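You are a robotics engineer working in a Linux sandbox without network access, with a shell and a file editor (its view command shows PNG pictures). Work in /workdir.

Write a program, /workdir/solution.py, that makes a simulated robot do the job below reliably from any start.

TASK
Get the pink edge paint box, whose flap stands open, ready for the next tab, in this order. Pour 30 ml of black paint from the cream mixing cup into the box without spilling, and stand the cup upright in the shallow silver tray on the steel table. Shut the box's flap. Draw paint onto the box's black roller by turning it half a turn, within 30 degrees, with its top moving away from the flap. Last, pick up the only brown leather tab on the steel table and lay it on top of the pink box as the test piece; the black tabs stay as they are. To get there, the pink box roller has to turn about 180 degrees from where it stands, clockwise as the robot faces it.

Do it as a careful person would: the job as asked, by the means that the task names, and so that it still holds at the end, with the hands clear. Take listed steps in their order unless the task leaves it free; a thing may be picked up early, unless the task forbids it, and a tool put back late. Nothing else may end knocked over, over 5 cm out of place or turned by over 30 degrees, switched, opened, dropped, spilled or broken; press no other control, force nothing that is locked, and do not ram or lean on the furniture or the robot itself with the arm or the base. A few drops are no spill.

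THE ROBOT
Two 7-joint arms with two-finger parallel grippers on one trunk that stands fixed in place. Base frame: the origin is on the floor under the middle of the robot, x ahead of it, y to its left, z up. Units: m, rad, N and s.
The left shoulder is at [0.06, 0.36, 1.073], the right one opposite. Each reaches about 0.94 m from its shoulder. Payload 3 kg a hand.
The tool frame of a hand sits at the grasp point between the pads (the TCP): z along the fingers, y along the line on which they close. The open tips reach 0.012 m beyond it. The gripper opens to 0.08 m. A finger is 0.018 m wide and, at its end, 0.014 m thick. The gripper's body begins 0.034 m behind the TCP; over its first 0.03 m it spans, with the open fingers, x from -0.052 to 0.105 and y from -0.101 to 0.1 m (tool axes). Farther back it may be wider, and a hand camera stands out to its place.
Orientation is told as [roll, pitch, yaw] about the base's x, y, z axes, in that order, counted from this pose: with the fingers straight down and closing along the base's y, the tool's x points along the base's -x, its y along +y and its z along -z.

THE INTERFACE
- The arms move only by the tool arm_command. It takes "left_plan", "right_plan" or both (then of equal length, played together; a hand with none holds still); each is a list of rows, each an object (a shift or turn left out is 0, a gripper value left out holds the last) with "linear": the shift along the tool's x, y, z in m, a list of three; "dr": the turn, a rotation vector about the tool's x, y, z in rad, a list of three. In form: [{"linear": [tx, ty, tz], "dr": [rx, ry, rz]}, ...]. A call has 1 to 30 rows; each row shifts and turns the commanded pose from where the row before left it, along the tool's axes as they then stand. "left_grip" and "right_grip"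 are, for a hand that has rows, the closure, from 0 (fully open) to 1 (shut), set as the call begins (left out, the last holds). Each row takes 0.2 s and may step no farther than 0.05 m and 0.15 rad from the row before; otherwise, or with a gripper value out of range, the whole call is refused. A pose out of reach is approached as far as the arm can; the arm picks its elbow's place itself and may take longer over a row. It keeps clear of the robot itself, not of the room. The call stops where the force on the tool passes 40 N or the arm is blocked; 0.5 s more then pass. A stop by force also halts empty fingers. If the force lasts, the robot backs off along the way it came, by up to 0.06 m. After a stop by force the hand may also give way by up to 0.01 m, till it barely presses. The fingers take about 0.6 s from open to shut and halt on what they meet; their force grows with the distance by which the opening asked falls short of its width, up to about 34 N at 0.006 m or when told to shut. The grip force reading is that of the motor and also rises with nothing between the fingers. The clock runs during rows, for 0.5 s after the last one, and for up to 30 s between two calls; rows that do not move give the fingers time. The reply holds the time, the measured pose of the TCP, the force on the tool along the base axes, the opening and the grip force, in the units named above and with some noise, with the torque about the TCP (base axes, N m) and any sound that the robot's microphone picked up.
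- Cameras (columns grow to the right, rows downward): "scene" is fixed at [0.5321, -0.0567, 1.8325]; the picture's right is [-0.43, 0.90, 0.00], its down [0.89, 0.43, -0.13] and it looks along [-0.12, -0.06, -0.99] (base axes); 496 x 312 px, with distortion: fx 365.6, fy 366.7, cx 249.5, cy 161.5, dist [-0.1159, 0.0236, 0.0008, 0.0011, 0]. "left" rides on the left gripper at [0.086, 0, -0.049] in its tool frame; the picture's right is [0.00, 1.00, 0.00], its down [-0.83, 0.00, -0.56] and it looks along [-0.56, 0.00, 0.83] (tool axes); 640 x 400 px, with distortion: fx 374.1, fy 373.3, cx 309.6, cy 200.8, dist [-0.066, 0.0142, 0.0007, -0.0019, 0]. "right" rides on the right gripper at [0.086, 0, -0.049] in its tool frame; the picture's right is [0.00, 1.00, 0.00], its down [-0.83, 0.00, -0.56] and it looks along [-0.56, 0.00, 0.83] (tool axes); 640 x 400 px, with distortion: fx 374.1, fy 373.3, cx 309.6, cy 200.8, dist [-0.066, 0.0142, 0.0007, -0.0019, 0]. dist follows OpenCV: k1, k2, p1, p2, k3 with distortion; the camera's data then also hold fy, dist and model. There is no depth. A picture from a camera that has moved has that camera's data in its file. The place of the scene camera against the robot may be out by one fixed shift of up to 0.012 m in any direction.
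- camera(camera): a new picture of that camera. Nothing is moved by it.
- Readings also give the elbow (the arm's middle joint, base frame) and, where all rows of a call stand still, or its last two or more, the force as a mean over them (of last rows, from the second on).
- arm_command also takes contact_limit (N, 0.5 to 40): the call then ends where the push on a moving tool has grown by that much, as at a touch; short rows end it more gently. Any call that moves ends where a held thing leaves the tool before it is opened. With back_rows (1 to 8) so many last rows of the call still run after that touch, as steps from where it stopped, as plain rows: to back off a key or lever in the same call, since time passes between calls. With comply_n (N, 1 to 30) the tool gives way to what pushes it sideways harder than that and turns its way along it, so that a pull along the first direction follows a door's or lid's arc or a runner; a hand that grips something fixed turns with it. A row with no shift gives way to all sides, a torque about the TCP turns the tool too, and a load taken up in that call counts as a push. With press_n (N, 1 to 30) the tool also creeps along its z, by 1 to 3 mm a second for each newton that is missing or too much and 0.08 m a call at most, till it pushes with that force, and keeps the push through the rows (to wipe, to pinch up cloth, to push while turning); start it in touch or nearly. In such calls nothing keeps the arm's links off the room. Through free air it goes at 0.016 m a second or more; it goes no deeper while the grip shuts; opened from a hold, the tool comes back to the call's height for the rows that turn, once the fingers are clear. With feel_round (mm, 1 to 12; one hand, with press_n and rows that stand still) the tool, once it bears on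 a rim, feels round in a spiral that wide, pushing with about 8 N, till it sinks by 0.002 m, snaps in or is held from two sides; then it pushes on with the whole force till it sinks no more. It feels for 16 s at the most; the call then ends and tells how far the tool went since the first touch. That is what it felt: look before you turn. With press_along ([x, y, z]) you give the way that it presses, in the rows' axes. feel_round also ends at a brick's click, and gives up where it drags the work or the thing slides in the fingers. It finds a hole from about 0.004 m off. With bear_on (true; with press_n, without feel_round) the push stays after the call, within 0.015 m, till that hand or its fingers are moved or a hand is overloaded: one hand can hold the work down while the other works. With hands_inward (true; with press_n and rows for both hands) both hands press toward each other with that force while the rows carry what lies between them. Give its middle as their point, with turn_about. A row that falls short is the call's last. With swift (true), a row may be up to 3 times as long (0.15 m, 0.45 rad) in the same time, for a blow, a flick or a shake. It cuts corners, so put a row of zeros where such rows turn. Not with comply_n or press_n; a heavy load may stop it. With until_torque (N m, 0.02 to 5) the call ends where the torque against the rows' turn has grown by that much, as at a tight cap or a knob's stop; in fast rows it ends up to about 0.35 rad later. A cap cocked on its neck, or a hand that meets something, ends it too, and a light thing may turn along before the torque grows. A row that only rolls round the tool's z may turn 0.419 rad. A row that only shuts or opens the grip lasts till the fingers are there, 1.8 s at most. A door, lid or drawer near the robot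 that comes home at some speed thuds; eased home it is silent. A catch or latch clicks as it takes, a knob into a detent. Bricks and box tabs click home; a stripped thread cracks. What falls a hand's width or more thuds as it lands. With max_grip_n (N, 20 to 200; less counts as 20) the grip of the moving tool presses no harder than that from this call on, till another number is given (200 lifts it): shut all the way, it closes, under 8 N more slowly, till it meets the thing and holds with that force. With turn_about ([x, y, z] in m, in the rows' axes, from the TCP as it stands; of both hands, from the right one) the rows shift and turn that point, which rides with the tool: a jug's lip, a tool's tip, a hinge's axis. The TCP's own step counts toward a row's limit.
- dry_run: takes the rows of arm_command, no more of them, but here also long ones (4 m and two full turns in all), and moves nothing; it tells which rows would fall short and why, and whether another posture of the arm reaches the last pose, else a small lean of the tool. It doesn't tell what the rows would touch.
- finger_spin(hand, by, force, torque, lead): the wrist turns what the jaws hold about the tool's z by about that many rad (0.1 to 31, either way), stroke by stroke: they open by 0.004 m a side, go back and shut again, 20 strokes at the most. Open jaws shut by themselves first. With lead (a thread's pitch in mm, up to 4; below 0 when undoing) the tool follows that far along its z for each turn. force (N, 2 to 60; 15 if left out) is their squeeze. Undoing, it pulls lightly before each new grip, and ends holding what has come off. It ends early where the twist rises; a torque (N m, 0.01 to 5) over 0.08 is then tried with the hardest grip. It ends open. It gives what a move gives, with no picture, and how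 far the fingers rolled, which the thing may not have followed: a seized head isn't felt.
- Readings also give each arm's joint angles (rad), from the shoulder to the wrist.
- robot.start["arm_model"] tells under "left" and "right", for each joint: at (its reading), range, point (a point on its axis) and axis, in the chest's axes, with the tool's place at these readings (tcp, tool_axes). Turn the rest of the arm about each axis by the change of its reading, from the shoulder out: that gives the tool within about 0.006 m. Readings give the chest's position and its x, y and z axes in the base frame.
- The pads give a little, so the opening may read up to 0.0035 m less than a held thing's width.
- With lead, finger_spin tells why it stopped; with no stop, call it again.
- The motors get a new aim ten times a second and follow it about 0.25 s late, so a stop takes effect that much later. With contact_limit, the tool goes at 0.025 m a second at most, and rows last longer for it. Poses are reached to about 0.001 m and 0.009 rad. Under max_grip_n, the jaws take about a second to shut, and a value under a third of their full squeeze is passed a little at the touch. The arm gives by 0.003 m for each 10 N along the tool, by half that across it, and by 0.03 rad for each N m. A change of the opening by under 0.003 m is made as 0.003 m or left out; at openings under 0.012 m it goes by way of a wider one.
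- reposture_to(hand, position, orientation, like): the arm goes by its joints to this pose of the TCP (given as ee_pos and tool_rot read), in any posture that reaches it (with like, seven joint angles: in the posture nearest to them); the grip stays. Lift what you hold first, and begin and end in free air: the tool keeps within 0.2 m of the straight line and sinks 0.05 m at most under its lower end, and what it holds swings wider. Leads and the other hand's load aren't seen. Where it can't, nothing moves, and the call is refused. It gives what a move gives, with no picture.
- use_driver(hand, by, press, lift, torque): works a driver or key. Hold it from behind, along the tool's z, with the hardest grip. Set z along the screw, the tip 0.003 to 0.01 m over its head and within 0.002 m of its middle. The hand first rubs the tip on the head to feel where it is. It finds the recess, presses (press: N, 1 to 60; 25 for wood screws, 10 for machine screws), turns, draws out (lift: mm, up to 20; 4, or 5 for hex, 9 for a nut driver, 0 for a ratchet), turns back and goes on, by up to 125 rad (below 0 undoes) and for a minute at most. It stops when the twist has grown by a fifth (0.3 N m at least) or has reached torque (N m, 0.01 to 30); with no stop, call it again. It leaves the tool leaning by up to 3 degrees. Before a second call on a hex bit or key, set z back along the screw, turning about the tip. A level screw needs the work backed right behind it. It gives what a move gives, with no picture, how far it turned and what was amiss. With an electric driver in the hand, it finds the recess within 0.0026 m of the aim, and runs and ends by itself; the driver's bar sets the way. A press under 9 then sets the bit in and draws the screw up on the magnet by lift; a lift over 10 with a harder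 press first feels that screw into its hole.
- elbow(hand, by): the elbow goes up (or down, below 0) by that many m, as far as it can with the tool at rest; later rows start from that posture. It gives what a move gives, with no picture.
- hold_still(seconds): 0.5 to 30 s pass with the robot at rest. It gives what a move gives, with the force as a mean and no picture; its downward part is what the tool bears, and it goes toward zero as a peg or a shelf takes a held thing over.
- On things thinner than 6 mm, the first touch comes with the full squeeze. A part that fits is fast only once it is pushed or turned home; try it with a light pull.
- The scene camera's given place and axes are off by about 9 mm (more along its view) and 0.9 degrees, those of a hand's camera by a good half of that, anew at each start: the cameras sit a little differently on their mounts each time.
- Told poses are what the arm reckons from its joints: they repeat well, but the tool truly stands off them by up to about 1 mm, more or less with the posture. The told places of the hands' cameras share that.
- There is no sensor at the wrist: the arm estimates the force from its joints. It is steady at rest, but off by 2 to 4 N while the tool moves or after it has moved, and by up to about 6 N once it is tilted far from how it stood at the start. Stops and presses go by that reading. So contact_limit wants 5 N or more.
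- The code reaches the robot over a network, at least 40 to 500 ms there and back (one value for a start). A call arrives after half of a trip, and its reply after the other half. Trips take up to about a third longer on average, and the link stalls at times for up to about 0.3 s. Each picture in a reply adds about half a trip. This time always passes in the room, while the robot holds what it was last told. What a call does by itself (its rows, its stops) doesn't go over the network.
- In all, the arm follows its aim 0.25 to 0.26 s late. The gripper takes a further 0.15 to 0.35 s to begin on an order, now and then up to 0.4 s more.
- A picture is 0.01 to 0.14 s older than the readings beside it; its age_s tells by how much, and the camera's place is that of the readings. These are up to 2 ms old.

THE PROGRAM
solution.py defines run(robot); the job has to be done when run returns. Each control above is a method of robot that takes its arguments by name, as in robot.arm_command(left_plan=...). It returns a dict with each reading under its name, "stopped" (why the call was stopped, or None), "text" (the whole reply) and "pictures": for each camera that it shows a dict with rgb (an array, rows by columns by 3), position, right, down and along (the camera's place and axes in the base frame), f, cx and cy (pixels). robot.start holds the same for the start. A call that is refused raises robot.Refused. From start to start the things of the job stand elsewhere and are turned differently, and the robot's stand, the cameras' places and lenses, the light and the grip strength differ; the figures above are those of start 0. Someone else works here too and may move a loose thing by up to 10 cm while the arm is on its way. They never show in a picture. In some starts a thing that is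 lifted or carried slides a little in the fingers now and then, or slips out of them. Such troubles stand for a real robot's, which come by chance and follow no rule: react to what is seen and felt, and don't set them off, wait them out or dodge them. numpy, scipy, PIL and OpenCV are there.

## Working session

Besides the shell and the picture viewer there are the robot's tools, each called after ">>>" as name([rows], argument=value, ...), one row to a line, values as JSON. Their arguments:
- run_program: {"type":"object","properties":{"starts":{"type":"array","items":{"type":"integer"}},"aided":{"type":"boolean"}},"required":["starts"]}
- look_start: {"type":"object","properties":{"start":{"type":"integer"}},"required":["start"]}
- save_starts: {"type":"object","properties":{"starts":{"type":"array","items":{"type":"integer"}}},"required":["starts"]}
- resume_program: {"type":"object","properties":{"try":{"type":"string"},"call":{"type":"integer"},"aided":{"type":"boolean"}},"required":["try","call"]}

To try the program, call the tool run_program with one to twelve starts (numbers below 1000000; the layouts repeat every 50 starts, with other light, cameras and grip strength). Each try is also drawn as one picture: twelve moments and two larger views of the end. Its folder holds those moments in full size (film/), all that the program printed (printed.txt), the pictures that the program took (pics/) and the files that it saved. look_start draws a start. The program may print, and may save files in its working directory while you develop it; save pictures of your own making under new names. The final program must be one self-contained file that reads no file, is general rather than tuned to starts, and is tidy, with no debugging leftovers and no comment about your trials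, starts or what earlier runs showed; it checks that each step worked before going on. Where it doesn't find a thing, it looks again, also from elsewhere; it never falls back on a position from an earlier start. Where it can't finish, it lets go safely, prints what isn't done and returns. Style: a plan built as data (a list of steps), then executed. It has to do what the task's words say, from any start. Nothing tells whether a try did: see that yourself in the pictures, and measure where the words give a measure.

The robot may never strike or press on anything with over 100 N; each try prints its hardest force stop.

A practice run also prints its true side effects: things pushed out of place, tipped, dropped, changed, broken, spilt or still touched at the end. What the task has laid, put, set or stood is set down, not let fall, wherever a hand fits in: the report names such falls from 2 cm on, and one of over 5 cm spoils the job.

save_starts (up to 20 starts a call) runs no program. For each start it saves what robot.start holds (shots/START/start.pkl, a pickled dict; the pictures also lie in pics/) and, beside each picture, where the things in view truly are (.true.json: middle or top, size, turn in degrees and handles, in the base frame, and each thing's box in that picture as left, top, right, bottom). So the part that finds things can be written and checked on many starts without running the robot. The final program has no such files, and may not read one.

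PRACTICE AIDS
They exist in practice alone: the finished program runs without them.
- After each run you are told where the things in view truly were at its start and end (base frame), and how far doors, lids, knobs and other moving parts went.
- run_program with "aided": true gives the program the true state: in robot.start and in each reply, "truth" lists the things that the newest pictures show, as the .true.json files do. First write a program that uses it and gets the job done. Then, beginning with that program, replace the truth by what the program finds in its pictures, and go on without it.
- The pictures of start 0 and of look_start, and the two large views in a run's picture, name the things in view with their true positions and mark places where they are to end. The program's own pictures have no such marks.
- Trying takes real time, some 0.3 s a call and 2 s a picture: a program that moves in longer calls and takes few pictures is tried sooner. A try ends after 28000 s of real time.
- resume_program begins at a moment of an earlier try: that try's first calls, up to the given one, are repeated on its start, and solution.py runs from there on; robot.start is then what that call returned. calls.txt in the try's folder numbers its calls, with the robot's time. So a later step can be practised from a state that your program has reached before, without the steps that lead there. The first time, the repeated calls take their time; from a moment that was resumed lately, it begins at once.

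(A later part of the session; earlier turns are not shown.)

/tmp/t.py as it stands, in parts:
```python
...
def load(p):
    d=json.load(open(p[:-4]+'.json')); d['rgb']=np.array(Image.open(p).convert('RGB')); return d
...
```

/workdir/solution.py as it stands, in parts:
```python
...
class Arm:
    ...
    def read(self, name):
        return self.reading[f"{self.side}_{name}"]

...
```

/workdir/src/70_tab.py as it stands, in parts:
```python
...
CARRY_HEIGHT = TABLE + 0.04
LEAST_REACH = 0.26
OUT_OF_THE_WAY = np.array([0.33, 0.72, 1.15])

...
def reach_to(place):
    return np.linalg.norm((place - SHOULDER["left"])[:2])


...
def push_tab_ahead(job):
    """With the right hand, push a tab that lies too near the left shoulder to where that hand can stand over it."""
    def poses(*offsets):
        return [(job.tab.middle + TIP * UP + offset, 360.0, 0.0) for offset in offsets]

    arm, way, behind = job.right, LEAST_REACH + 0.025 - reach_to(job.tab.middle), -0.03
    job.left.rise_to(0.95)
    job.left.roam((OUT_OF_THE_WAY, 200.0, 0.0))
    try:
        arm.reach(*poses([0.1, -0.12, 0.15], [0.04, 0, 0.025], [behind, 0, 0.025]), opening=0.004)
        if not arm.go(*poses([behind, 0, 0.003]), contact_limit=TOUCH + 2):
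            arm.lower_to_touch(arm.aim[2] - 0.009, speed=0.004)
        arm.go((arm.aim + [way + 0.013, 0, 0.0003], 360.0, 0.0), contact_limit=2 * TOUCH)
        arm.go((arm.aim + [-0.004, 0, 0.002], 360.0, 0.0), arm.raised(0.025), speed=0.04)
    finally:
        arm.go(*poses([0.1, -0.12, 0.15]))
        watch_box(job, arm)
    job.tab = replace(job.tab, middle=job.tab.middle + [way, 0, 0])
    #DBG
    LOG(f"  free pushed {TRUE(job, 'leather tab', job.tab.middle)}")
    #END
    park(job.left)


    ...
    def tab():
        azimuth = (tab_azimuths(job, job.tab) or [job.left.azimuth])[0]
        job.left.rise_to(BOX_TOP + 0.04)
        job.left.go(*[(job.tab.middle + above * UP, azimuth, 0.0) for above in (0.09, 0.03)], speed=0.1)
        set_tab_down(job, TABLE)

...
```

```bash
cd /workdir && ls runs | tail -20 && cat dev/lg.sh && cat dev/build.py && bash dev/lg.sh 058 all "tab |free|MISS" | cut -c1-220 | head -80
```

```text
055_start214
055_start216
055_start218
055_start222
055_start229
055_start239
056_start218
057_start218
058_start218
058_start268
058_start318
058_start368
059_start29
059_start32
059_start33
059_start39
059_start40
059_start44
059_start49
059_start9
#!/bin/bash
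# lg.sh RUN "starts or *" pattern
for s in $2; do [ "$s" = all ] && s='*'; for d in /workdir/runs/$1_start$s; do echo "== $(basename $d)"; grep -E "$3" $d/log.txt | sed -E 's/ q \[[^]]*\]//; s/ +/ /g' | cut -c1-${W:-170}; done; done
import sys,re,glob
# usage: build.py [final | extra-run-file]
arg=sys.argv[1] if len(sys.argv)>1 else ''
s=''.join(open(f).read() for f in sorted(glob.glob('/workdir/src/*.py')))
if arg=='final':
    s=re.sub(r'[ ]*#DBG\n.*?#END\n','',s,flags=re.S)
else:
    s=s.replace('UP = np.array([0.0, 0.0, 1.0])','np.set_printoptions(suppress=True, linewidth=200)\nUP = np.array([0.0, 0.0, 1.0])',1)
    if arg and arg!='lib': s+='\n\n'+open(arg).read()
if arg=='lib': s+='\nLOG = print\n'
s=re.sub(r'\n{4,}','\n\n\n',s).rstrip()+'\n'
open('/workdir/dev/lib.py' if arg=='lib' else '/workdir/solution.py','w').write(s)
compile(s,'solution.py','exec')
== 058_start218
r t=169.8 [ 0.8045 -0.2388 0.8213] az 360 ln 33.8 err [ 0.1 -0.4 9.5] 0.3 F [-2.0, -1.5, 0.0] op 0.0655 MISS stopped in row 13 (right hand): the force on the tool changed
l t=188.8 [ 0.2637 -0.15 0.815 ] az 176 ln 0.0 err [-0.1 0.4 5.4] 0.3 F [-0.2, -1.9, 0.0] op 0.0 MISS stopped in row 7 (left hand): the force on the tool changed by as mu
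l t=195.1 [ 0.259 -0.2188 0.821 ] az 176 ln 0.0 err [ 0.5 -1.2 4.3] 0.3 F [0.6, -0.9, 0.2] op 0.0 MISS stopped in row 6 (left hand): the force on the tool changed by as m
l t=201.3 [ 0.2592 -0.2183 0.821 ] az 176 ln 0.0 err [ 0.2 -0.1 4.2] 0.1 F [0.0, 0.0, 0.0] op 0.0 MISS stopped in row 6 (left hand): the force on the tool changed by as m
l t=207.4 [ 0.2594 -0.2183 0.821 ] az 176 ln 0.0 err [-0.9 -0.6 4.4] 0.3 F [-2.1, 0.2, 1.2] op 0.0 MISS stopped in row 6 (left hand): the force on the tool changed by as 
l t=213.5 [ 0.2593 -0.2183 0.821 ] az 176 ln 0.0 err [ 0.2 -0.6 4.4] 0.4 F [-0.7, -1.1, 0.2] op 0.0 MISS stopped in row 6 (left hand): the force on the tool changed by as
STEP lay the brown tab on the box
 tab [0.2797 0.3329 0.752 ] 96 
r t=237.7 [0.2496 0.3328 0.758 ] az 360 ln 0.0 err [-0.5 -0.3 4.4] 0.2 F [-1.8, -0.7, 0.1] op 0.0031 MISS stopped in row 10 (right hand): the force on the tool changed by
 free pushed 
 tab [0.3439 0.3322 0.752 ] 92 
l t=262.7 [0.3479 0.3323 0.758 ] az 182 ln 0.0 err [-0.6 0.3 4.7] 0.3 F [0.5, -1.4, -1.0] op 0.0421 MISS stopped in row 10 (left hand): the force on the tool passed its l
l t=278.0 [0.3474 0.3336 0.7632] az 182 ln 0.1 err [ 0. -0.7 -0.7] 0.2 F [0.3, -2.2, -0.6] op 0.038 MISS stopped in row 2 (left hand): the force on the tool passed its li
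 pinch aside -0.001 MISSED opening 0.038 
STEP lay the brown tab on the box
STEP lay the brown tab on the box
STEP lay the brown tab on the box
STEP lay the brown tab on the box
== 058_start268
r t=112.6 [ 0.8033 -0.2397 0.8204] az 360 ln 34.2 err [ 0.8 0.2 10.3] 0.3 F [3.5, -0.7, 3.6] op 0.0671 MISS stopped in row 12 (right hand): the force on the tool changed 
l t=133.7 [ 0.2637 -0.1517 0.815 ] az 176 ln 0.0 err [ 0.4 -0. 5.1] 0.3 F [-0.3, -0.3, 0.5] op 0.0 MISS stopped in row 8 (left hand): the force on the tool changed by as 
l t=140.9 [ 0.2592 -0.2177 0.821 ] az 176 ln 0.0 err [ 0.7 -0.2 3.9] 0.3 F [-0.8, 0.0, 2.0] op 0.0 MISS stopped in row 7 (left hand): the force on the tool changed by as 
l t=147.5 [ 0.2591 -0.2177 0.821 ] az 176 ln 0.0 err [ 0.1 -0.3 3.9] 0.2 F [-0.5, 0.5, 0.3] op 0.0 MISS stopped in row 6 (left hand): the force on the tool changed by as 
l t=154.2 [ 0.2592 -0.2175 0.821 ] az 176 ln 0.0 err [ 0. -0.2 4. ] 0.4 F [-0.9, -0.6, 1.7] op 0.0 MISS stopped in row 7 (left hand): the force on the tool changed by as 
l t=160.8 [ 0.259 -0.2177 0.821 ] az 176 ln 0.0 err [-0.7 -0.6 3.9] 0.3 F [0.9, 0.8, 1.0] op 0.0 MISS stopped in row 6 (left hand): the force on the tool changed by as mu
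STEP lay the brown tab on the box
 tab [0.2785 0.3319 0.752 ] 96 
r t=186.8 [0.2485 0.3318 0.7577] az 360 ln 0.0 err [ 0.5 -0.5 4.9] 0.2 F [1.7, -0.4, 2.5] op 0.0044 MISS stopped in row 9 (right hand): the force on the tool changed by a
 free pushed 
 tab [0.3489 0.3311 0.752 ] 90 
l t=213.7 [0.3526 0.3312 0.758 ] az 180 ln 0.0 err [-0.1 -0.2 4.3] 0.2 F [-0.4, -0.6, -0.2] op 0.0419 MISS stopped in row 9 (left hand): the force on the tool passed its 
l t=226.4 [ 0.2629 -0.1714 0.815 ] az 86 ln 0.0 err [0.2 0.1 5.5] 0.2 F [-1.5, -1.2, 1.1] op 0.0304 MISS stopped in row 11 (left hand): the force on the tool changed by a
== 058_start318
r t=112.6 [ 0.8035 -0.2426 0.8204] az 360 ln 34.1 err [ 0.4 -0.2 10.5] 0.3 F [-1.4, -0.5, 0.1] op 0.0677 MISS stopped in row 14 (right hand): the force on the tool change
l t=132.8 [ 0.264 -0.1531 0.815 ] az 175 ln 0.0 err [ 0.5 -0.2 5.6] 0.2 F [0.7, -1.5, 0.3] op 0.0 MISS stopped in row 7 (left hand): the force on the tool changed by as m
l t=139.7 [ 0.2581 -0.218 0.821 ] az 175 ln 0.0 err [-0.6 -0.9 4.4] 0.3 F [-0.1, -0.1, 0.6] op 0.0 MISS stopped in row 6 (left hand): the force on the tool changed by as 
l t=146.0 [ 0.2581 -0.218 0.821 ] az 175 ln 0.0 err [-0.5 -0.1 4.8] 0.5 F [-0.1, 0.1, 0.2] op 0.0 MISS stopped in row 5 (left hand): the force on the tool changed by as m
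l t=152.5 [ 0.2581 -0.2181 0.821 ] az 175 ln 0.0 err [ 0.5 -0.3 4.6] 0.3 F [0.8, -1.7, 0.7] op 0.0 MISS stopped in row 6 (left hand): the force on the tool changed by as 
l t=159.0 [ 0.2584 -0.2183 0.821 ] az 175 ln 0.0 err [0.1 0.1 4.4] 0.2 F [0.4, -1.6, 0.7] op 0.0 MISS stopped in row 6 (left hand): the force on the tool changed by as mu
STEP lay the brown tab on the box
 tab [0.2777 0.3314 0.752 ] 95 
r t=184.5 [0.2466 0.3309 0.7578] az 360 ln 0.0 err [-1.8 -0.8 3.8] 0.4 F [-2.4, 0.5, -0.5] op 0.003 MISS stopped in row 10 (right hand): the force on the tool changed by 
 free pushed 
 tab [0.3396 0.3308 0.752 ] 89 
l t=210.8 [0.3439 0.3306 0.758 ] az 179 ln 0.0 err [-0.1 -0. 4.3] 0.4 F [1.2, -1.4, 0.0] op 0.0422 MISS stopped in row 9 (left hand): the force on the tool changed by as 
 tab [0.339 0.3304 0.752 ] 88 
l t=249.2 [0.3431 0.3308 0.758 ] az 178 ln 0.0 err [ 0.2 -0.3 4.5] 0.2 F [-1.0, -0.4, 0.3] op 0.0422 MISS stopped in row 8 (left hand): the force on the tool changed by a
l t=275.1 [ 0.2624 -0.1723 0.815 ] az 85 ln 0.0 err [-0.1 -0.1 5.1] 0.0 F [-0.5, -1.3, 1.3] op 0.0303 MISS stopped in row 8 (left hand): the force on the tool changed by 
== 058_start368
r t=108.1 [ 0.8052 -0.2404 0.821 ] az 360 ln 34.1 err [-0.3 0.2 9.7] 0.3 F [-0.8, 0.4, 1.3] op 0.0668 MISS stopped in row 12 (right hand): the force on the tool changed b
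l t=127.8 [ 0.2647 -0.1509 0.815 ] az 176 ln 0.0 err [ 0.1 -0.4 5.2] 0.3 F [0.2, 1.4, -1.6] op 0.0 MISS stopped in row 7 (left hand): the force on the tool changed by as 
l t=134.3 [ 0.2596 -0.2173 0.821 ] az 176 ln 0.0 err [-0.2 0. 3.9] 0.2 F [0.2, 1.0, -0.2] op 0.0 MISS stopped in row 6 (left hand): the force on the tool changed by as mu
l t=140.9 [ 0.2599 -0.2172 0.821 ] az 176 ln 0.0 err [-0.1 -0.1 4. ] 0.4 F [0.1, 1.0, -0.8] op 0.0 MISS stopped in row 7 (left hand): the force on the tool changed by as 
l t=147.3 [ 0.2597 -0.2173 0.821 ] az 176 ln 0.0 err [-0.3 -0.2 4.1] 0.4 F [0.4, 2.2, -1.2] op 0.0 MISS stopped in row 6 (left hand): the force on the tool changed by as 
l t=153.5 [ 0.2598 -0.2174 0.821 ] az 176 ln 0.0 err [ 0.2 -0.1 3.9] 0.3 F [0.4, 1.2, -1.3] op 0.0 MISS stopped in row 6 (left hand): the force on the tool changed by as 
STEP lay the brown tab on the box
 tab [0.2801 0.3323 0.752 ] 96 
r t=178.7 [0.2498 0.3321 0.7582] az 360 ln 0.0 err [-0.5 -0.4 4.5] 0.2 F [-2.1, 1.2, 2.1] op 0.0038 MISS stopped in row 11 (right hand): the force on the tool changed by 
 free pushed 
 tab [0.3443 0.332 0.752 ] 90 
l t=204.3 [0.3486 0.3322 0.758 ] az 180 ln 0.0 err [-0.4 0.3 4.4] 0.1 F [-0.5, 0.2, -0.4] op 0.0416 MISS stopped in row 8 (left hand): the force on the tool changed by as
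 tab [0.3447 0.3333 0.752 ] 90 
l t=241.2 [0.349 0.3333 0.758 ] az 180 ln 0.0 err [-0.4 0.1 4.6] 0.2 F [0.4, 1.4, -0.5] op 0.042 MISS stopped in row 9 (left hand): the force on the tool changed by as mu
l t=252.5 [ 0.2636 -0.1719 0.815 ] az 86 ln 0.0 err [ 0.5 -0.1 6.3] 0.3 F [0.7, 1.1, -0.7] op 0.0301 MISS stopped in row 6 (left hand): the force on the tool changed by a
```

```bash
cd /workdir && ls runs/058_start218 runs/058_start218/pics | head -40; ls shots | head -60; cat shots/18/*scene*.true.json 2>/dev/null | head -c 3000; ls shots/18 shots/18/pics 2>/dev/null
```

```text
runs/058_start218:
calls.txt
film
film.png
log.txt
pics
printed.txt
solution.py

runs/058_start218/pics:
000_left.json
000_left.png
000_right.json
000_right.png
000_scene.json
000_scene.png
002_scene.json
002_scene.png
004_left.json
004_left.png
006_left.json
006_left.png
009_left.json
009_left.png
011_left.json
011_left.png
015_right.json
015_right.png
017_right.json
017_right.png
020_right.json
020_right.png
022_right.json
022_right.png
025_right.json
025_right.png
027_right.json
027_right.png
030_right.json
030_right.png
0
1
10
11
12
13
14
15
16
17
18
19
2
20
21
22
23
24
25
26
27
28
29
3
30
31
32
33
34
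35
36
37
38
39
4
40
41
42
43
44
45
46
47
48
49
5
6
7
8
9
shots/18:
pics
start.pkl

shots/18/pics:
000_left.json
000_left.png
000_left.true.json
000_right.json
000_right.png
000_right.true.json
000_scene.json
000_scene.png
000_scene.true.json
```

```bash
cd /workdir && cat src/20_cam.py src/40_things.py
```

```text
# ---------------------------------------------------------------- pictures

class View:
    """A picture with its camera; `mount` corrects the camera's shift and turn, in its own axes."""

    def __init__(self, picture, mount=np.zeros(6)):
        self.rgb = np.asarray(picture["rgb"], np.float32)
        u, _, vt = np.linalg.svd(np.column_stack([picture["right"], picture["down"], picture["along"]]))
        self.told = (np.array(picture["position"], float), u @ vt)
        self.focal = np.array([picture["f"], picture.get("fy", picture["f"])], float)
        self.middle = np.array([picture["cx"], picture["cy"]], float)
        self.dist = np.array(picture.get("dist", np.zeros(5)), float)
        self.remount(mount)

    def remount(self, mount):
        self.position = self.told[0] + self.told[1] @ mount[:3]
        self.axes = self.told[1] @ turn(mount[3:6])

    def project(self, points):
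        c = (np.asarray(points, float) - self.position) @ self.axes
        depth = np.maximum(c[..., 2], 1e-3)
        x, y = np.clip(c[..., 0] / depth, -1.5, 1.5), np.clip(c[..., 1] / depth, -1.5, 1.5)
        k1, k2, p1, p2, k3 = self.dist
        r2 = x * x + y * y
        gain = 1 + r2 * (k1 + r2 * (k2 + r2 * k3))
        bent = [x * gain + 2 * p1 * x * y + p2 * (r2 + 2 * x * x), y * gain + p1 * (r2 + 2 * y * y) + 2 * p2 * x * y]
        return np.stack(bent, -1) * self.focal + self.middle

    def on_level(self, pixels, z):
        """Where the rays of these pixels meet the height z."""
        lens = np.array([[self.focal[0], 0, self.middle[0]], [0, self.focal[1], self.middle[1]], [0, 0, 1]])
        flat = cv2.undistortPoints(np.asarray(pixels, float).reshape(-1, 1, 2), lens, self.dist).reshape(-1, 2)
        rays = np.c_[flat, np.ones(len(flat))] @ self.axes.T
        return self.position + rays * ((z - self.position[2]) / np.minimum(rays[:, 2:], -1e-3))

    def shows(self, pixels, margin=2):
        rows, columns = self.rgb.shape[:2]
        return ((pixels >= margin) & (pixels <= np.array([columns, rows]) - 1 - margin)).all(-1)

    def level_map(self, middle, half, cell, hidden=None):
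        """The picture laid flat at the height of `middle`, rows along x: colours, which are seen, places."""
        steps = np.arange(-round(half / cell), round(half / cell) + 1) * cell
        places = middle + np.stack(np.meshgrid(steps, steps, [0.0], indexing="ij"), -1)[:, :, 0]
        pixels = self.project(places).astype(np.float32)
        colours = cv2.remap(self.rgb, pixels[..., 0], pixels[..., 1], cv2.INTER_LINEAR, borderMode=cv2.BORDER_REPLICATE)
        seen = self.shows(pixels)
        if hidden is not None:
            seen &= cv2.remap(hidden, pixels[..., 0], pixels[..., 1], cv2.INTER_NEAREST) == 0
        return colours, seen, places


def across(image, pixels, normals, reach):
    """Profiles of an image through these pixels, along their normals, in half pixels."""
    spots = pixels[:, None] + np.arange(-reach, reach + 0.1, 0.5)[:, None] * normals[:, None]
    return map_coordinates(image, [spots[..., 1], spots[..., 0]], order=1, mode="nearest")


def slope(profiles):
    return 2 * gaussian_filter1d(profiles, 1.5, axis=1, order=1, mode="nearest")


def strongest(profiles, pixels, normals):
    """The pixel, to a fraction, at which each profile is highest, and that height."""
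    i = np.clip(profiles.argmax(1), 1, profiles.shape[1] - 2)
    a, b, c = (profiles[np.arange(len(i)), i + k] for k in (-1, 0, 1))
    steps = i + np.clip(0.5 * (a - c) / np.minimum(a - 2 * b + c, -1e-9), -1, 1) - profiles.shape[1] // 2
    return pixels + 0.5 * steps[:, None] * normals, b


def softened(errors, scale):
    """Errors whose squares grow only slowly beyond `scale`, so that strays count for little."""
    return np.sign(errors) * scale * np.sqrt(np.log1p((errors / scale) ** 2))


def outline(size, corner, yaw=0.0, count=120):
    """Evenly spread points and outward normals of a level rectangle with rounded corners."""
    angles = np.radians(np.arange(0.5, 361))
    rays = np.c_[np.cos(angles), np.sin(angles), 0 * angles]
    fine = corner * rays + np.sign(rays) * (np.r_[size, 0] / 2 - corner)
    way = np.r_[0, np.cumsum(np.linalg.norm(np.diff(fine, axis=0), axis=1))]
    spots = np.linspace(0, way[-1], count, endpoint=False)
    points, normals = (np.column_stack([np.interp(spots, way, c) for c in a.T]) for a in (fine, rays))
    axes = turn(UP * math.radians(yaw))
    return points @ axes.T, normals @ axes.T


def circle(radius):
    return outline((2 * radius, 2 * radius), radius)


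def match_outlines(view, middle, half, cell, shapes, hidden=None, count=1):
    """The places within `half` of `middle` where edges run along one of the shapes: (score, place, shape's index)."""
    border = max(np.abs(points).max() for points, _ in shapes) + 2 * cell
    colours, seen, places = view.level_map(middle, half + border, cell, hidden)
    logs = np.log(gaussian_filter(colours, (0.8, 0.8, 0)) + 20)
    layers = np.stack([logs.mean(-1), 2 * (logs[..., :2].mean(-1) - logs[..., 2])], -1)
    steps = np.gradient(layers, axis=0) + 1j * np.gradient(layers, axis=1)
    edges = seen * (steps ** 2).sum(-1) / ((np.abs(steps) ** 2).sum(-1) + 0.02 ** 2)
    size = 2 * round(half / cell) + 1
    first = (len(edges) - size) // 2
    scores = np.zeros((len(shapes), size, size), np.float32)
    real, imag = edges.real.astype(np.float32), edges.imag.astype(np.float32)
    for score, (points, normals) in zip(scores, shapes):
        for (i, j), (x, y) in zip(first + np.round(points[:, :2] / cell).astype(int), normals[:, :2]):
            score += (x * x - y * y) * real[i:i + size, j:j + size] + 2 * x * y * imag[i:i + size, j:j + size]
        score /= len(points)
    best, places = scores.max(0), places[first:first + size, first:first + size]
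    matches = []
    for _ in range(count):
        i, j = np.unravel_index(best.argmax(), best.shape)
        matches.append((float(best[i, j]), places[i, j], int(scores[:, i, j].argmax())))
        best[np.linalg.norm(places - places[i, j], axis=-1) < 0.03] = -1
    return matches


# ---------------------------------------------------------------- the tray and the tab

@dataclass
class Flat:
    """Something flat: its middle and the heading of its long side."""
    middle: np.ndarray
    yaw: float


TRAY_YAWS = np.arange(0.0, 180.0, 3.0)
TRAY_SHAPES = [outline(np.array(TRAY_SIZE) - 0.003, 0.012, yaw) for yaw in TRAY_YAWS]


def rough_trays(view, middle, half, cell, least=0.6, hidden=None):
    rim = np.array([middle[0], middle[1], TRAY_RIM])
    matches = match_outlines(view, rim, half, cell, TRAY_SHAPES, hidden, count=3)
    #DBG
    LOG(f"  tray {[(round(s, 2), p[:2].round(3).tolist(), float(TRAY_YAWS[k])) for s, p, k in matches]}")
    #END
    return [Flat(place, TRAY_YAWS[k]) for score, place, k in matches if score > least]


def brownness(rgb):
    red, green, blue = np.moveaxis(rgb, -1, 0)
    return np.minimum(1.5 * (red - green), np.minimum(red - blue, 5 * (green - blue) + 20)) / (red + 30)


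def brown_tabs(view, middle, half, cell=0.0007):
    """The brown patches of a tab's size that lie at the height of `middle`, the brownest first."""
    colours, seen, places = view.level_map(middle, half, cell)
    samples = view.rgb[::4, ::4].reshape(-1, 3)
    cast = np.median(samples / (samples.mean(1, keepdims=True) + 1), axis=0)
    brown = gaussian_filter(brownness(colours / np.clip(cast, 0.85, 1.15)), 1.0) * seen
    tabs = []
    for level in (0.1, 0.15, 0.2, 0.28, 0.36, 0.44):
        _, labels, stats, _ = cv2.connectedComponentsWithStats((brown > level).astype(np.uint8))
        for k in np.flatnonzero(np.abs(stats[:, 4] * cell ** 2 / (0.9 * np.prod(TAB_SIZE)) - 1) < 0.45):
            patch = labels == k
            points = places[patch]
            spreads, axes = np.linalg.eigh(np.cov(points[:, :2].T))
            misfit = np.abs(3.7 * np.sqrt(spreads[::-1]) / TAB_SIZE - 1).max()
            near, round_it = (cv2.dilate(patch.astype(np.uint8), np.ones((2 * round(margin / cell) + 1,) * 2))
                              for margin in (0.002, 0.006))
            contrast = np.median(brown[patch]) - np.median(brown[round_it > near])
            if misfit < 0.25 and contrast > 0.16 and seen[near > 0].all():
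                tabs.append((contrast - misfit, Flat(points.mean(0), bearing(axes[:, 1]))))
    #DBG
    LOG(f"  tabs {[(round(float(s), 2), t.middle[:2].round(4).tolist(), round(t.yaw)) for s, t in sorted(tabs, key=lambda t: -t[0])[:4]]}")
    #END
    return [tab for _, tab in sorted(tabs, key=lambda scored: -scored[0])]
```

```bash
cd /workdir && python -c "
import json
for c in ('scene','left'):
    d=json.load(open(f'shots/18/pics/000_{c}.true.json'))
    d=d if isinstance(d,list) else d.get('things',d)
    for t in d: print(c,t['name'],t.get('centre'),t.get('size'),t.get('yaw'))
"
python - <<'E'
import json,glob,numpy as np
for s in range(50):
    things={}
    for c in ('scene','left','right'):
        d=json.load(open(f'/workdir/shots/{s}/pics/000_{c}.true.json'))
        d=d if isinstance(d,list) else d.get('things',d)
        for t in d: things[(t['name'],tuple(t['centre']))]=t
    for (n,c),t in things.items():
        if n=='leather tab':
            r=np.hypot(c[0]-.06,c[1]-.36)
            if r<0.34: print(s,c,round(r,3),t.get('yaw'))
E
```

```text
scene mixing cup [0.552, -0.252, 0.795] [0.072, 0.07, 0.09] 5.0
scene edge paint box [0.26, -0.194, 0.788] [0.13, 0.11, 0.04] -95.0
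scene drying tray [0.835, -0.236, 0.758] [0.18, 0.13, 0.016] 163.0
scene pink paint box flap [0.26, -0.195, 0.838] None None
scene pink box roller [0.258, -0.224, 0.794] None None
scene leather tab [0.279, 0.332, 0.751] [0.031, 0.016, 0.002] 95.0
scene leather tab [0.527, -0.015, 0.762] [0.031, 0.016, 0.002] 18.0
scene leather tab [0.539, -0.011, 0.761] [0.031, 0.016, 0.002] 20.0
scene leather tab [0.541, -0.027, 0.759] [0.031, 0.016, 0.002] -39.0
scene leather tab [0.561, -0.031, 0.762] [0.031, 0.016, 0.002] -12.0
scene leather tab [0.552, -0.004, 0.76] [0.031, 0.016, 0.002] -21.0
scene leather tab [0.539, 0.019, 0.759] [0.031, 0.016, 0.002] -7.0
scene leather tab [0.511, 0.001, 0.757] [0.031, 0.016, 0.002] -78.0
scene leather tab [0.547, -0.015, 0.757] [0.031, 0.016, 0.002] 45.0
scene leather tab [0.518, -0.039, 0.757] [0.031, 0.016, 0.002] 41.0
scene leather tab [0.514, -0.033, 0.755] [0.031, 0.016, 0.002] -33.0
left mixing cup [0.552, -0.252, 0.795] [0.072, 0.07, 0.09] 5.0
left edge paint box [0.26, -0.194, 0.788] [0.13, 0.11, 0.04] -95.0
left drying tray [0.835, -0.236, 0.758] [0.18, 0.13, 0.016] 163.0
left pink paint box flap [0.26, -0.195, 0.838] None None
left pink box roller [0.258, -0.224, 0.794] None None
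left leather tab [0.279, 0.332, 0.751] [0.031, 0.016, 0.002] 95.0
left leather tab [0.527, -0.015, 0.762] [0.031, 0.016, 0.002] 18.0
left leather tab [0.539, -0.011, 0.761] [0.031, 0.016, 0.002] 20.0
left leather tab [0.541, -0.027, 0.759] [0.031, 0.016, 0.002] -39.0
left leather tab [0.561, -0.031, 0.762] [0.031, 0.016, 0.002] -12.0
left leather tab [0.552, -0.004, 0.76] [0.031, 0.016, 0.002] -21.0
left leather tab [0.539, 0.019, 0.759] [0.031, 0.016, 0.002] -7.0
left leather tab [0.511, 0.001, 0.757] [0.031, 0.016, 0.002] -78.0
left leather tab [0.547, -0.015, 0.757] [0.031, 0.016, 0.002] 45.0
left leather tab [0.518, -0.039, 0.757] [0.031, 0.016, 0.002] 41.0
left leather tab [0.514, -0.033, 0.755] [0.031, 0.016, 0.002] -33.0
5 (0.363, 0.271, 0.751) 0.316 87.0
6 (0.278, 0.14, 0.751) 0.31 106.0
8 (0.334, 0.183, 0.751) 0.326 -29.0
12 (0.378, 0.255, 0.751) 0.335 136.0
15 (0.364, 0.213, 0.751) 0.338 -152.0
18 (0.279, 0.332, 0.751) 0.221 95.0
27 (0.39, 0.302, 0.751) 0.335 -163.0
31 (0.367, 0.289, 0.751) 0.315 162.0
32 (0.354, 0.34, 0.751) 0.295 28.0
33 (0.335, 0.273, 0.751) 0.288 92.0
39 (0.325, 0.377, 0.751) 0.266 84.0
40 (0.316, 0.255, 0.751) 0.277 -174.0
44 (0.32, 0.251, 0.751) 0.282 -80.0
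49 (0.363, 0.334, 0.751) 0.304 13.0
```

View /workdir/runs/058_start218/film.png

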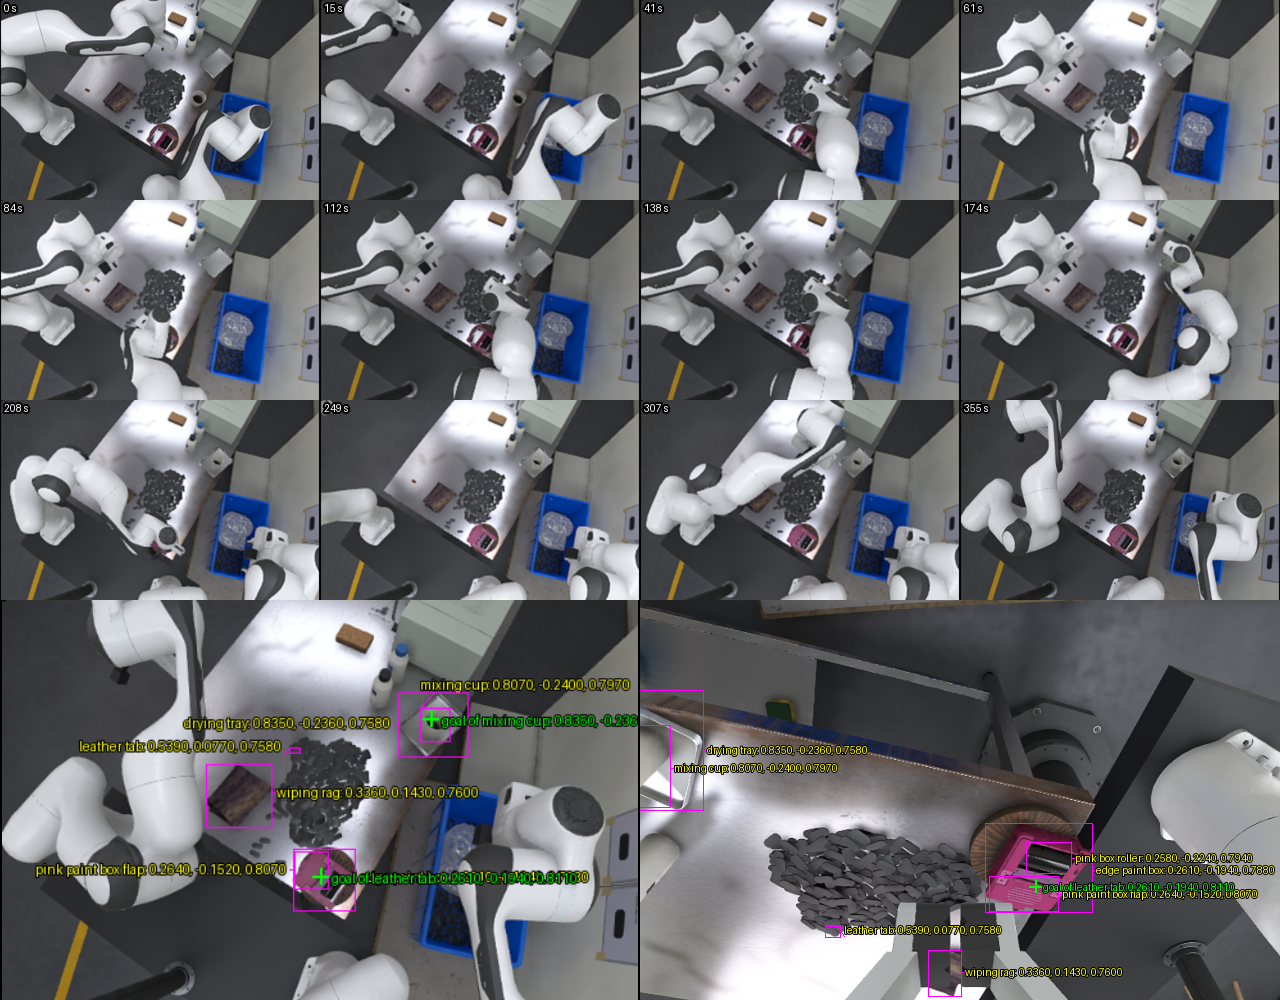

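```bash
cd /workdir && python - <<'E'
p='src/70_tab.py'
s=open(p).read()
s=s.replace("LEAST_REACH = 0.26\n","LEAST_REACH, EASY_REACH = 0.26, 0.33\n")
s=s.replace("job.right, LEAST_REACH + 0.025 - reach_to(job.tab.middle), -0.03","job.right, EASY_REACH - reach_to(job.tab.middle), -0.03")
open(p,'w').write(s)
E
grep -n "HALF_FINGER" src/*.py; python dev/build.py && grep -n EASY_REACH solution.py
```

```text
src/10_head.py:22:HALF_FINGER = 0.009
1075:LEAST_REACH, EASY_REACH = 0.26, 0.33
1151:    arm, way, behind = job.right, EASY_REACH - reach_to(job.tab.middle), -0.03
```

>>> run_program(starts=[418,468,518,568])

```text
start 418: the program ran to its end; ended at 238 s after 134 calls; force stops 0; side effects: none; picture: runs/060_start418/film.png
truly, at the start (base frame, m): mixing cup middle [0.552, -0.252, 0.795], turned 5.0 degrees; edge paint box middle [0.26, -0.194, 0.788], turned -95.0 degrees; drying tray middle [0.835, -0.236, 0.758], turned 163.0 degrees; pink paint box flap middle [0.26, -0.195, 0.838], turned to 115.0 degrees (shut 0.0, open 115.0); pink box roller middle [0.258, -0.224, 0.794], turned to 0.0 degrees (shut 0.0, open 360.0); leather tab middle [0.419, 0.042, 0.758], turned 1.0 degrees; leather tab middle [0.409, 0.023, 0.757], turned 5.0 degrees; leather tab middle [0.416, 0.032, 0.756], turned -33.0 degrees; leather tab middle [0.445, 0.03, 0.758], turned -39.0 degrees; leather tab middle [0.408, 0.001, 0.758], turned -36.0 degrees; leather tab middle [0.414, 0.005, 0.757], turned 11.0 degrees; leather tab middle [0.378, -0.017, 0.761], turned 74.0 degrees; leather tab middle [0.42, 0.008, 0.755], turned -1.0 degrees; leather tab middle [0.422, -0.02, 0.758], turned 38.0 degrees; leather tab middle [0.382, 0.03, 0.754],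 turned 33.0 degrees; leather tab middle [0.385, -0.04, 0.763], turned 6.0 degrees
truly, at the end (base frame, m): mixing cup middle [0.805, -0.243, 0.797], turned 13.0 degrees; edge paint box middle [0.26, -0.194, 0.788], turned -95.0 degrees; drying tray middle [0.835, -0.236, 0.758], turned 163.0 degrees; pink paint box flap middle [0.263, -0.152, 0.807], turned to -0.0 degrees (shut 0.0, open 115.0); pink box roller middle [0.258, -0.224, 0.794], turned to 179.7 degrees (shut 0.0, open 360.0); leather tab middle [0.264, -0.168, 0.809], turned -5.0 degrees; wiping rag middle [0.336, 0.143, 0.76], its own corners [[0.257, 0.187, 0.759], [0.262, 0.091, 0.762], [0.41, 0.07, 0.757], [0.402, 0.163, 0.76]], 39% lying open; leather tab middle [0.539, 0.077, 0.758], turned -51.0 degrees
truly, parts that move: pink paint box flap turns from 0 (shut) to 115 (open) degrees: 115 at the start, -0 to 115 on the way, -0 at the end; pink box roller turns from 0 (shut) to 360 (open) degrees: 0 at the start, 0 to 180 on the way, 179.7 at the end
Poured 29.1 ml.
Turned the roller by 179 degrees.
Done.

start 468: the program ran to its end; ended at 287 s after 184 calls; force stops 2, the hardest at 56 N; side effects: none; picture: runs/060_start468/film.png
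truly, at the start (base frame, m): mixing cup middle [0.552, -0.252, 0.795], turned 5.0 degrees; edge paint box middle [0.26, -0.194, 0.788], turned -95.0 degrees; drying tray middle [0.835, -0.236, 0.758], turned 163.0 degrees; pink paint box flap middle [0.26, -0.195, 0.838], turned to 115.0 degrees (shut 0.0, open 115.0); pink box roller middle [0.258, -0.224, 0.794], turned to 0.0 degrees (shut 0.0, open 360.0); leather tab middle [0.279, 0.332, 0.751], turned 95.0 degrees; leather tab middle [0.539, -0.011, 0.761], turned 20.0 degrees; leather tab middle [0.527, -0.015, 0.762], turned 18.0 degrees; leather tab middle [0.552, -0.004, 0.76], turned -21.0 degrees; leather tab middle [0.581, -0.006, 0.761], turned -16.0 degrees; leather tab middle [0.561, -0.031, 0.762], turned -12.0 degrees; leather tab middle [0.539, 0.019, 0.759], turned -7.0 degrees; leather tab middle [0.541, -0.027, 0.759], turned -39.0 degrees; leather tab middle [0.556, 0.017, 0.757], turned -5.0 degrees; leather tab middle [0.547, -0.015, 0.757], turned 45.0 degrees; leather tab middle [0.576, -0.023, 0.759], turned -15.0 degrees
truly, at the end (base frame, m): mixing cup middle [0.81, -0.245, 0.797], turned 23.0 degrees; edge paint box middle [0.26, -0.194, 0.788], turned -94.0 degrees; drying tray middle [0.835, -0.236, 0.758], turned 163.0 degrees; pink paint box flap middle [0.263, -0.152, 0.807], turned to -0.0 degrees (shut 0.0, open 115.0); pink box roller middle [0.257, -0.224, 0.794], turned to 177.3 degrees (shut 0.0, open 360.0); leather tab middle [0.262, -0.168, 0.809], turned -3.0 degrees; wiping rag middle [0.335, 0.143, 0.76], its own corners [[0.257, 0.188, 0.76], [0.261, 0.09, 0.762], [0.409, 0.07, 0.758], [0.402, 0.163, 0.76]], 39% lying open; leather tab middle [0.539,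 0.077, 0.758], turned -51.0 degrees
truly, parts that move: pink paint box flap turns from 0 (shut) to 115 (open) degrees: 115 at the start, -0 to 115 on the way, -0 at the end; pink box roller turns from 0 (shut) to 360 (open) degrees: 0 at the start, 0 to 177.6 on the way, 177.3 at the end
Poured 29.6 ml.
Trying to stand the cup in the tray: the cup did not come to stand at the right height.
Turned the roller by 172 degrees.
Done.

start 518: the program ran to its end; ended at 257 s after 141 calls; force stops 0; side effects: none; picture: runs/060_start518/film.png
truly, at the start (base frame, m): mixing cup middle [0.552, -0.252, 0.795], turned 5.0 degrees; edge paint box middle [0.26, -0.194, 0.788], turned -95.0 degrees; drying tray middle [0.835, -0.236, 0.758], turned 163.0 degrees; pink paint box flap middle [0.26, -0.195, 0.838], turned to 115.0 degrees (shut 0.0, open 115.0); pink box roller middle [0.258, -0.224, 0.794], turned to 0.0 degrees (shut 0.0, open 360.0); leather tab middle [0.279, 0.332, 0.751], turned 95.0 degrees; leather tab middle [0.527, -0.015, 0.762], turned 18.0 degrees; leather tab middle [0.539, -0.011, 0.761], turned 20.0 degrees; leather tab middle [0.511, 0.001, 0.757], turned -78.0 degrees; leather tab middle [0.479, -0.018, 0.755], turned 1.0 degrees; leather tab middle [0.518, -0.039, 0.757], turned 41.0 degrees; leather tab middle [0.461, 0.01, 0.757], turned 51.0 degrees; leather tab middle [0.541, -0.027, 0.759], turned -39.0 degrees; leather tab middle [0.471, -0.056, 0.757], turned 57.0 degrees; leather tab middle [0.447, -0.041, 0.757], turned -40.0 degrees; leather tab middle [0.466, -0.002, 0.755], turned 8.0 degrees
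truly, at the end (base frame, m): mixing cup middle [0.804, -0.243, 0.797], turned 23.0 degrees; edge paint box middle [0.26, -0.194, 0.788], turned -95.0 degrees; drying tray middle [0.835, -0.236, 0.758], turned 163.0 degrees; pink paint box flap middle [0.264, -0.152, 0.807], turned to -0.0 degrees (shut 0.0, open 115.0); pink box roller middle [0.258, -0.224, 0.794], turned to 176.0 degrees (shut 0.0, open 360.0); leather tab middle [0.262, -0.168, 0.809], turned -5.0 degrees; wiping rag middle [0.336, 0.143, 0.76], its own corners [[0.257, 0.187, 0.759], [0.262, 0.091, 0.762], [0.41, 0.07, 0.757], [0.402, 0.163, 0.76]], 39% lying open
truly, parts that move: pink paint box flap turns from 0 (shut) to 115 (open) degrees: 115 at the start, -0 to 115 on the way, -0 at the end; pink box roller turns from 0 (shut) to 360 (open) degrees: 0 at the start, 0 to 179.7 on the way, 176 at the end
Poured 29.5 ml.
Turned the roller by 173 degrees.
Done.

start 568: the program ran to its end; ended at 295 s after 165 calls; force stops 2, the hardest at 54 N; side effects: none; picture: runs/060_start568/film.png
truly, at the start (base frame, m): mixing cup middle [0.552, -0.252, 0.795], turned 5.0 degrees; edge paint box middle [0.26, -0.194, 0.788], turned -95.0 degrees; drying tray middle [0.835, -0.236, 0.758], turned 163.0 degrees; pink paint box flap middle [0.26, -0.195, 0.838], turned to 115.0 degrees (shut 0.0, open 115.0); pink box roller middle [0.258, -0.224, 0.794], turned to 0.0 degrees (shut 0.0, open 360.0); leather tab middle [0.279, 0.332, 0.751], turned 95.0 degrees; leather tab middle [0.378, -0.017, 0.761], turned 74.0 degrees; leather tab middle [0.362, -0.042, 0.761], turned -64.0 degrees; leather tab middle [0.347, 0.014, 0.753], turned -79.0 degrees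; leather tab middle [0.385, -0.04, 0.763], turned 6.0 degrees; leather tab middle [0.339, 0.028, 0.751], turned -40.0 degrees; leather tab middle [0.382, 0.03, 0.754], turned 33.0 degrees; leather tab middle [0.388, -0.025, 0.759], turned -56.0 degrees; leather tab middle [0.37, 0.025, 0.752], turned 75.0 degrees; leather tab middle [0.409, 0.023, 0.757], turned 5.0 degrees; leather tab middle [0.408, 0.001, 0.758], turned -36.0 degrees
truly, at the end (base frame, m): mixing cup middle [0.805, -0.243, 0.797], turned 24.0 degrees; edge paint box middle [0.26, -0.194, 0.788], turned -95.0 degrees; drying tray middle [0.835, -0.236, 0.758], turned 163.0 degrees; pink paint box flap middle [0.263, -0.152, 0.807], turned to -0.0 degrees (shut 0.0, open 115.0); pink box roller middle [0.258, -0.224, 0.794], turned to 185.1 degrees (shut 0.0, open 360.0); leather tab middle [0.262, -0.168, 0.809], turned -4.0 degrees; wiping rag middle [0.336, 0.143, 0.76], its own corners [[0.257, 0.188, 0.76], [0.261, 0.09, 0.762], [0.41, 0.07, 0.758], [0.402, 0.163, 0.76]], 39% lying open
truly, parts that move: pink paint box flap turns from 0 (shut) to 115 (open) degrees: 115 at the start, -0 to 115 on the way, -0 at the end; pink box roller turns from 0 (shut) to 360 (open) degrees: 0 at the start, 0 to 185.8 on the way, 185.1 at the end
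Poured 31.4 ml.
Trying to stand the cup in the tray: the cup did not come to stand at the right height.
Turned the roller by 175 degrees.
Done.
```

```bash
cd /workdir && for s in 468 568; do echo == $s; grep -n "passed its\|foot\|STEP\|held\|tray still" runs/060_start$s/log.txt | sed -E 's/ q \[[^]]*\]//; s/ +/ /g' | cut -c1-230; done
```

```text
== 468
1:STEP find the box with the left hand's camera
9:STEP find the box with the right hand's camera
15:STEP pick up the cup
27: held [ 7.1 -0.1 -9. ] lean 34.98 side -0.79 depth 56.09 ml 79.19 
28:STEP pour 30 ml into the box
33: held [ 7. 0.2 -8.7] lean 35.12 side -0.51 depth 56.65 ml 77.69 
43: held [ 7.4 -0.1 -8.8] lean 35.01 side -0.87 depth 65.75 ml 53.52 
54: held [ 9.5 0. -7.8] lean 34.70 side -1.25 depth 67.88 ml 48.06 
56:STEP stand the cup in the tray
58:r t=100.8 [0.2148 0.1479 1.0381] az 350 ln 34.7 err [16.3 -8.7 -6.3] 7.4 F [-0.6, -1.4, -2.2] op 0.0661 MISS stopped in row 20 (left hand): the force on the tool passed its limit at 43 N (the reading
63: held [ 9.5 0.3 -7.7] lean 34.98 side -1.53 depth 69.02 ml 45.17 
64: tray still 0.36
67: foot [0.3066 0.1308 0.7623] met 0.8405 
69: foot [0.3053 0.1314 0.7613] met 0.8395 
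71:STEP stand the cup in the tray
75:r t=115.5 [ 0.6949 -0.2298 1.0382] az 350 ln 35.0 err [-442.8 341.6 2.3] 7.5 F [-4.7, 2.4, -4.8] op 0.0659 MISS stopped in row 6 (left hand): the force on the tool passed its limit at 56 N (the readings
84: held [10.9 0.5 -6.2] lean 34.69 side -1.38 depth 68.47 ml 46.58 
85: tray still 0.42
88: foot [ 0.8106 -0.2458 0.7525] met 0.8312 
96:STEP shut the flap
104:STEP turn the roller half a turn
137:STEP lay the brown tab on the box
== 568
1:STEP find the box with the left hand's camera
9:STEP find the box with the right hand's camera
15:STEP pick up the cup
27: held [ 7.4 -1. -8.8] lean 34.94 side -0.28 depth 55.58 ml 80.59 
28:STEP pour 30 ml into the box
33: held [ 7. -1.1 -9. ] lean 34.88 side -0.31 depth 55.65 ml 80.42 
43: held [ 7.4 -1. -9. ] lean 34.55 side -0.43 depth 65.25 ml 54.81 
54: held [ 9.8 -0.8 -9.1] lean 34.60 side -2.25 depth 67.53 ml 48.97 
56:STEP stand the cup in the tray
58:r t=109.7 [0.2031 0.1801 1.037 ] az 350 ln 34.6 err [ 40.2 -44.2 -14.7] 7.0 F [0.1, -0.8, 0.0] op 0.0669 MISS stopped in row 21 (right hand): the force on the tool passed its limit at 40 N (the readin
63: held [11.5 -0.5 -7.8] lean 35.12 side -1.80 depth 68.41 ml 46.73 
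64: tray still 0.38
67: foot [0.3056 0.1319 0.7632] met 0.8402 
69: foot [0.3056 0.1318 0.7623] met 0.8393 
71:STEP stand the cup in the tray
75:r t=126.3 [ 0.6902 -0.1913 1.037 ] az 350 ln 35.1 err [-432.4 303.6 1.3] 7.2 F [-0.7, -1.0, 0.2] op 0.0669 MISS stopped in row 6 (left hand): the force on the tool passed its limit at 54 N (the readings
86: held [12.8 -0.7 -6. ] lean 35.56 side -2.42 depth 67.53 ml 48.95 
87: tray still 0.54
90: foot [ 0.8044 -0.2432 0.7529] met 0.8305 
98:STEP shut the flap
106:STEP turn the roller half a turn
139:STEP lay the brown tab on the box
```

```bash
cd /workdir && grep -l "did not come to stand" runs/*/printed.txt; grep -n "" runs/060_start468/calls.txt | sed -n 55,85p | cut -c1-330
```

```text
runs/060_start468/printed.txt
runs/060_start568/printed.txt
55:55 103.4 s arm_command
56:56 103.5 s camera
57:57 103.7 s camera
58:58 105.0 s arm_command
59:59 107.3 s arm_command
60:60 108.6 s arm_command
61:61 110.0 s arm_command
62:62 112.4 s arm_command
63:63 112.5 s camera
64:64 112.8 s camera
65:65 115.5 s arm_command
66:66 115.6 s camera
67:67 119.7 s arm_command
68:68 119.8 s camera
69:69 122.4 s arm_command
70:70 122.5 s camera
71:71 125.2 s arm_command
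72:72 125.3 s camera
73:73 125.5 s camera
74:74 126.8 s arm_command
75:75 129.7 s arm_command
76:76 131.5 s arm_command
77:77 132.9 s arm_command
78:78 134.1 s arm_command
79:79 135.2 s arm_command
80:80 135.3 s camera
81:81 139.2 s arm_command
82:82 142.8 s arm_command
83:83 143.6 s arm_command
84:84 143.7 s camera
85:85 148.0 s arm_command
```

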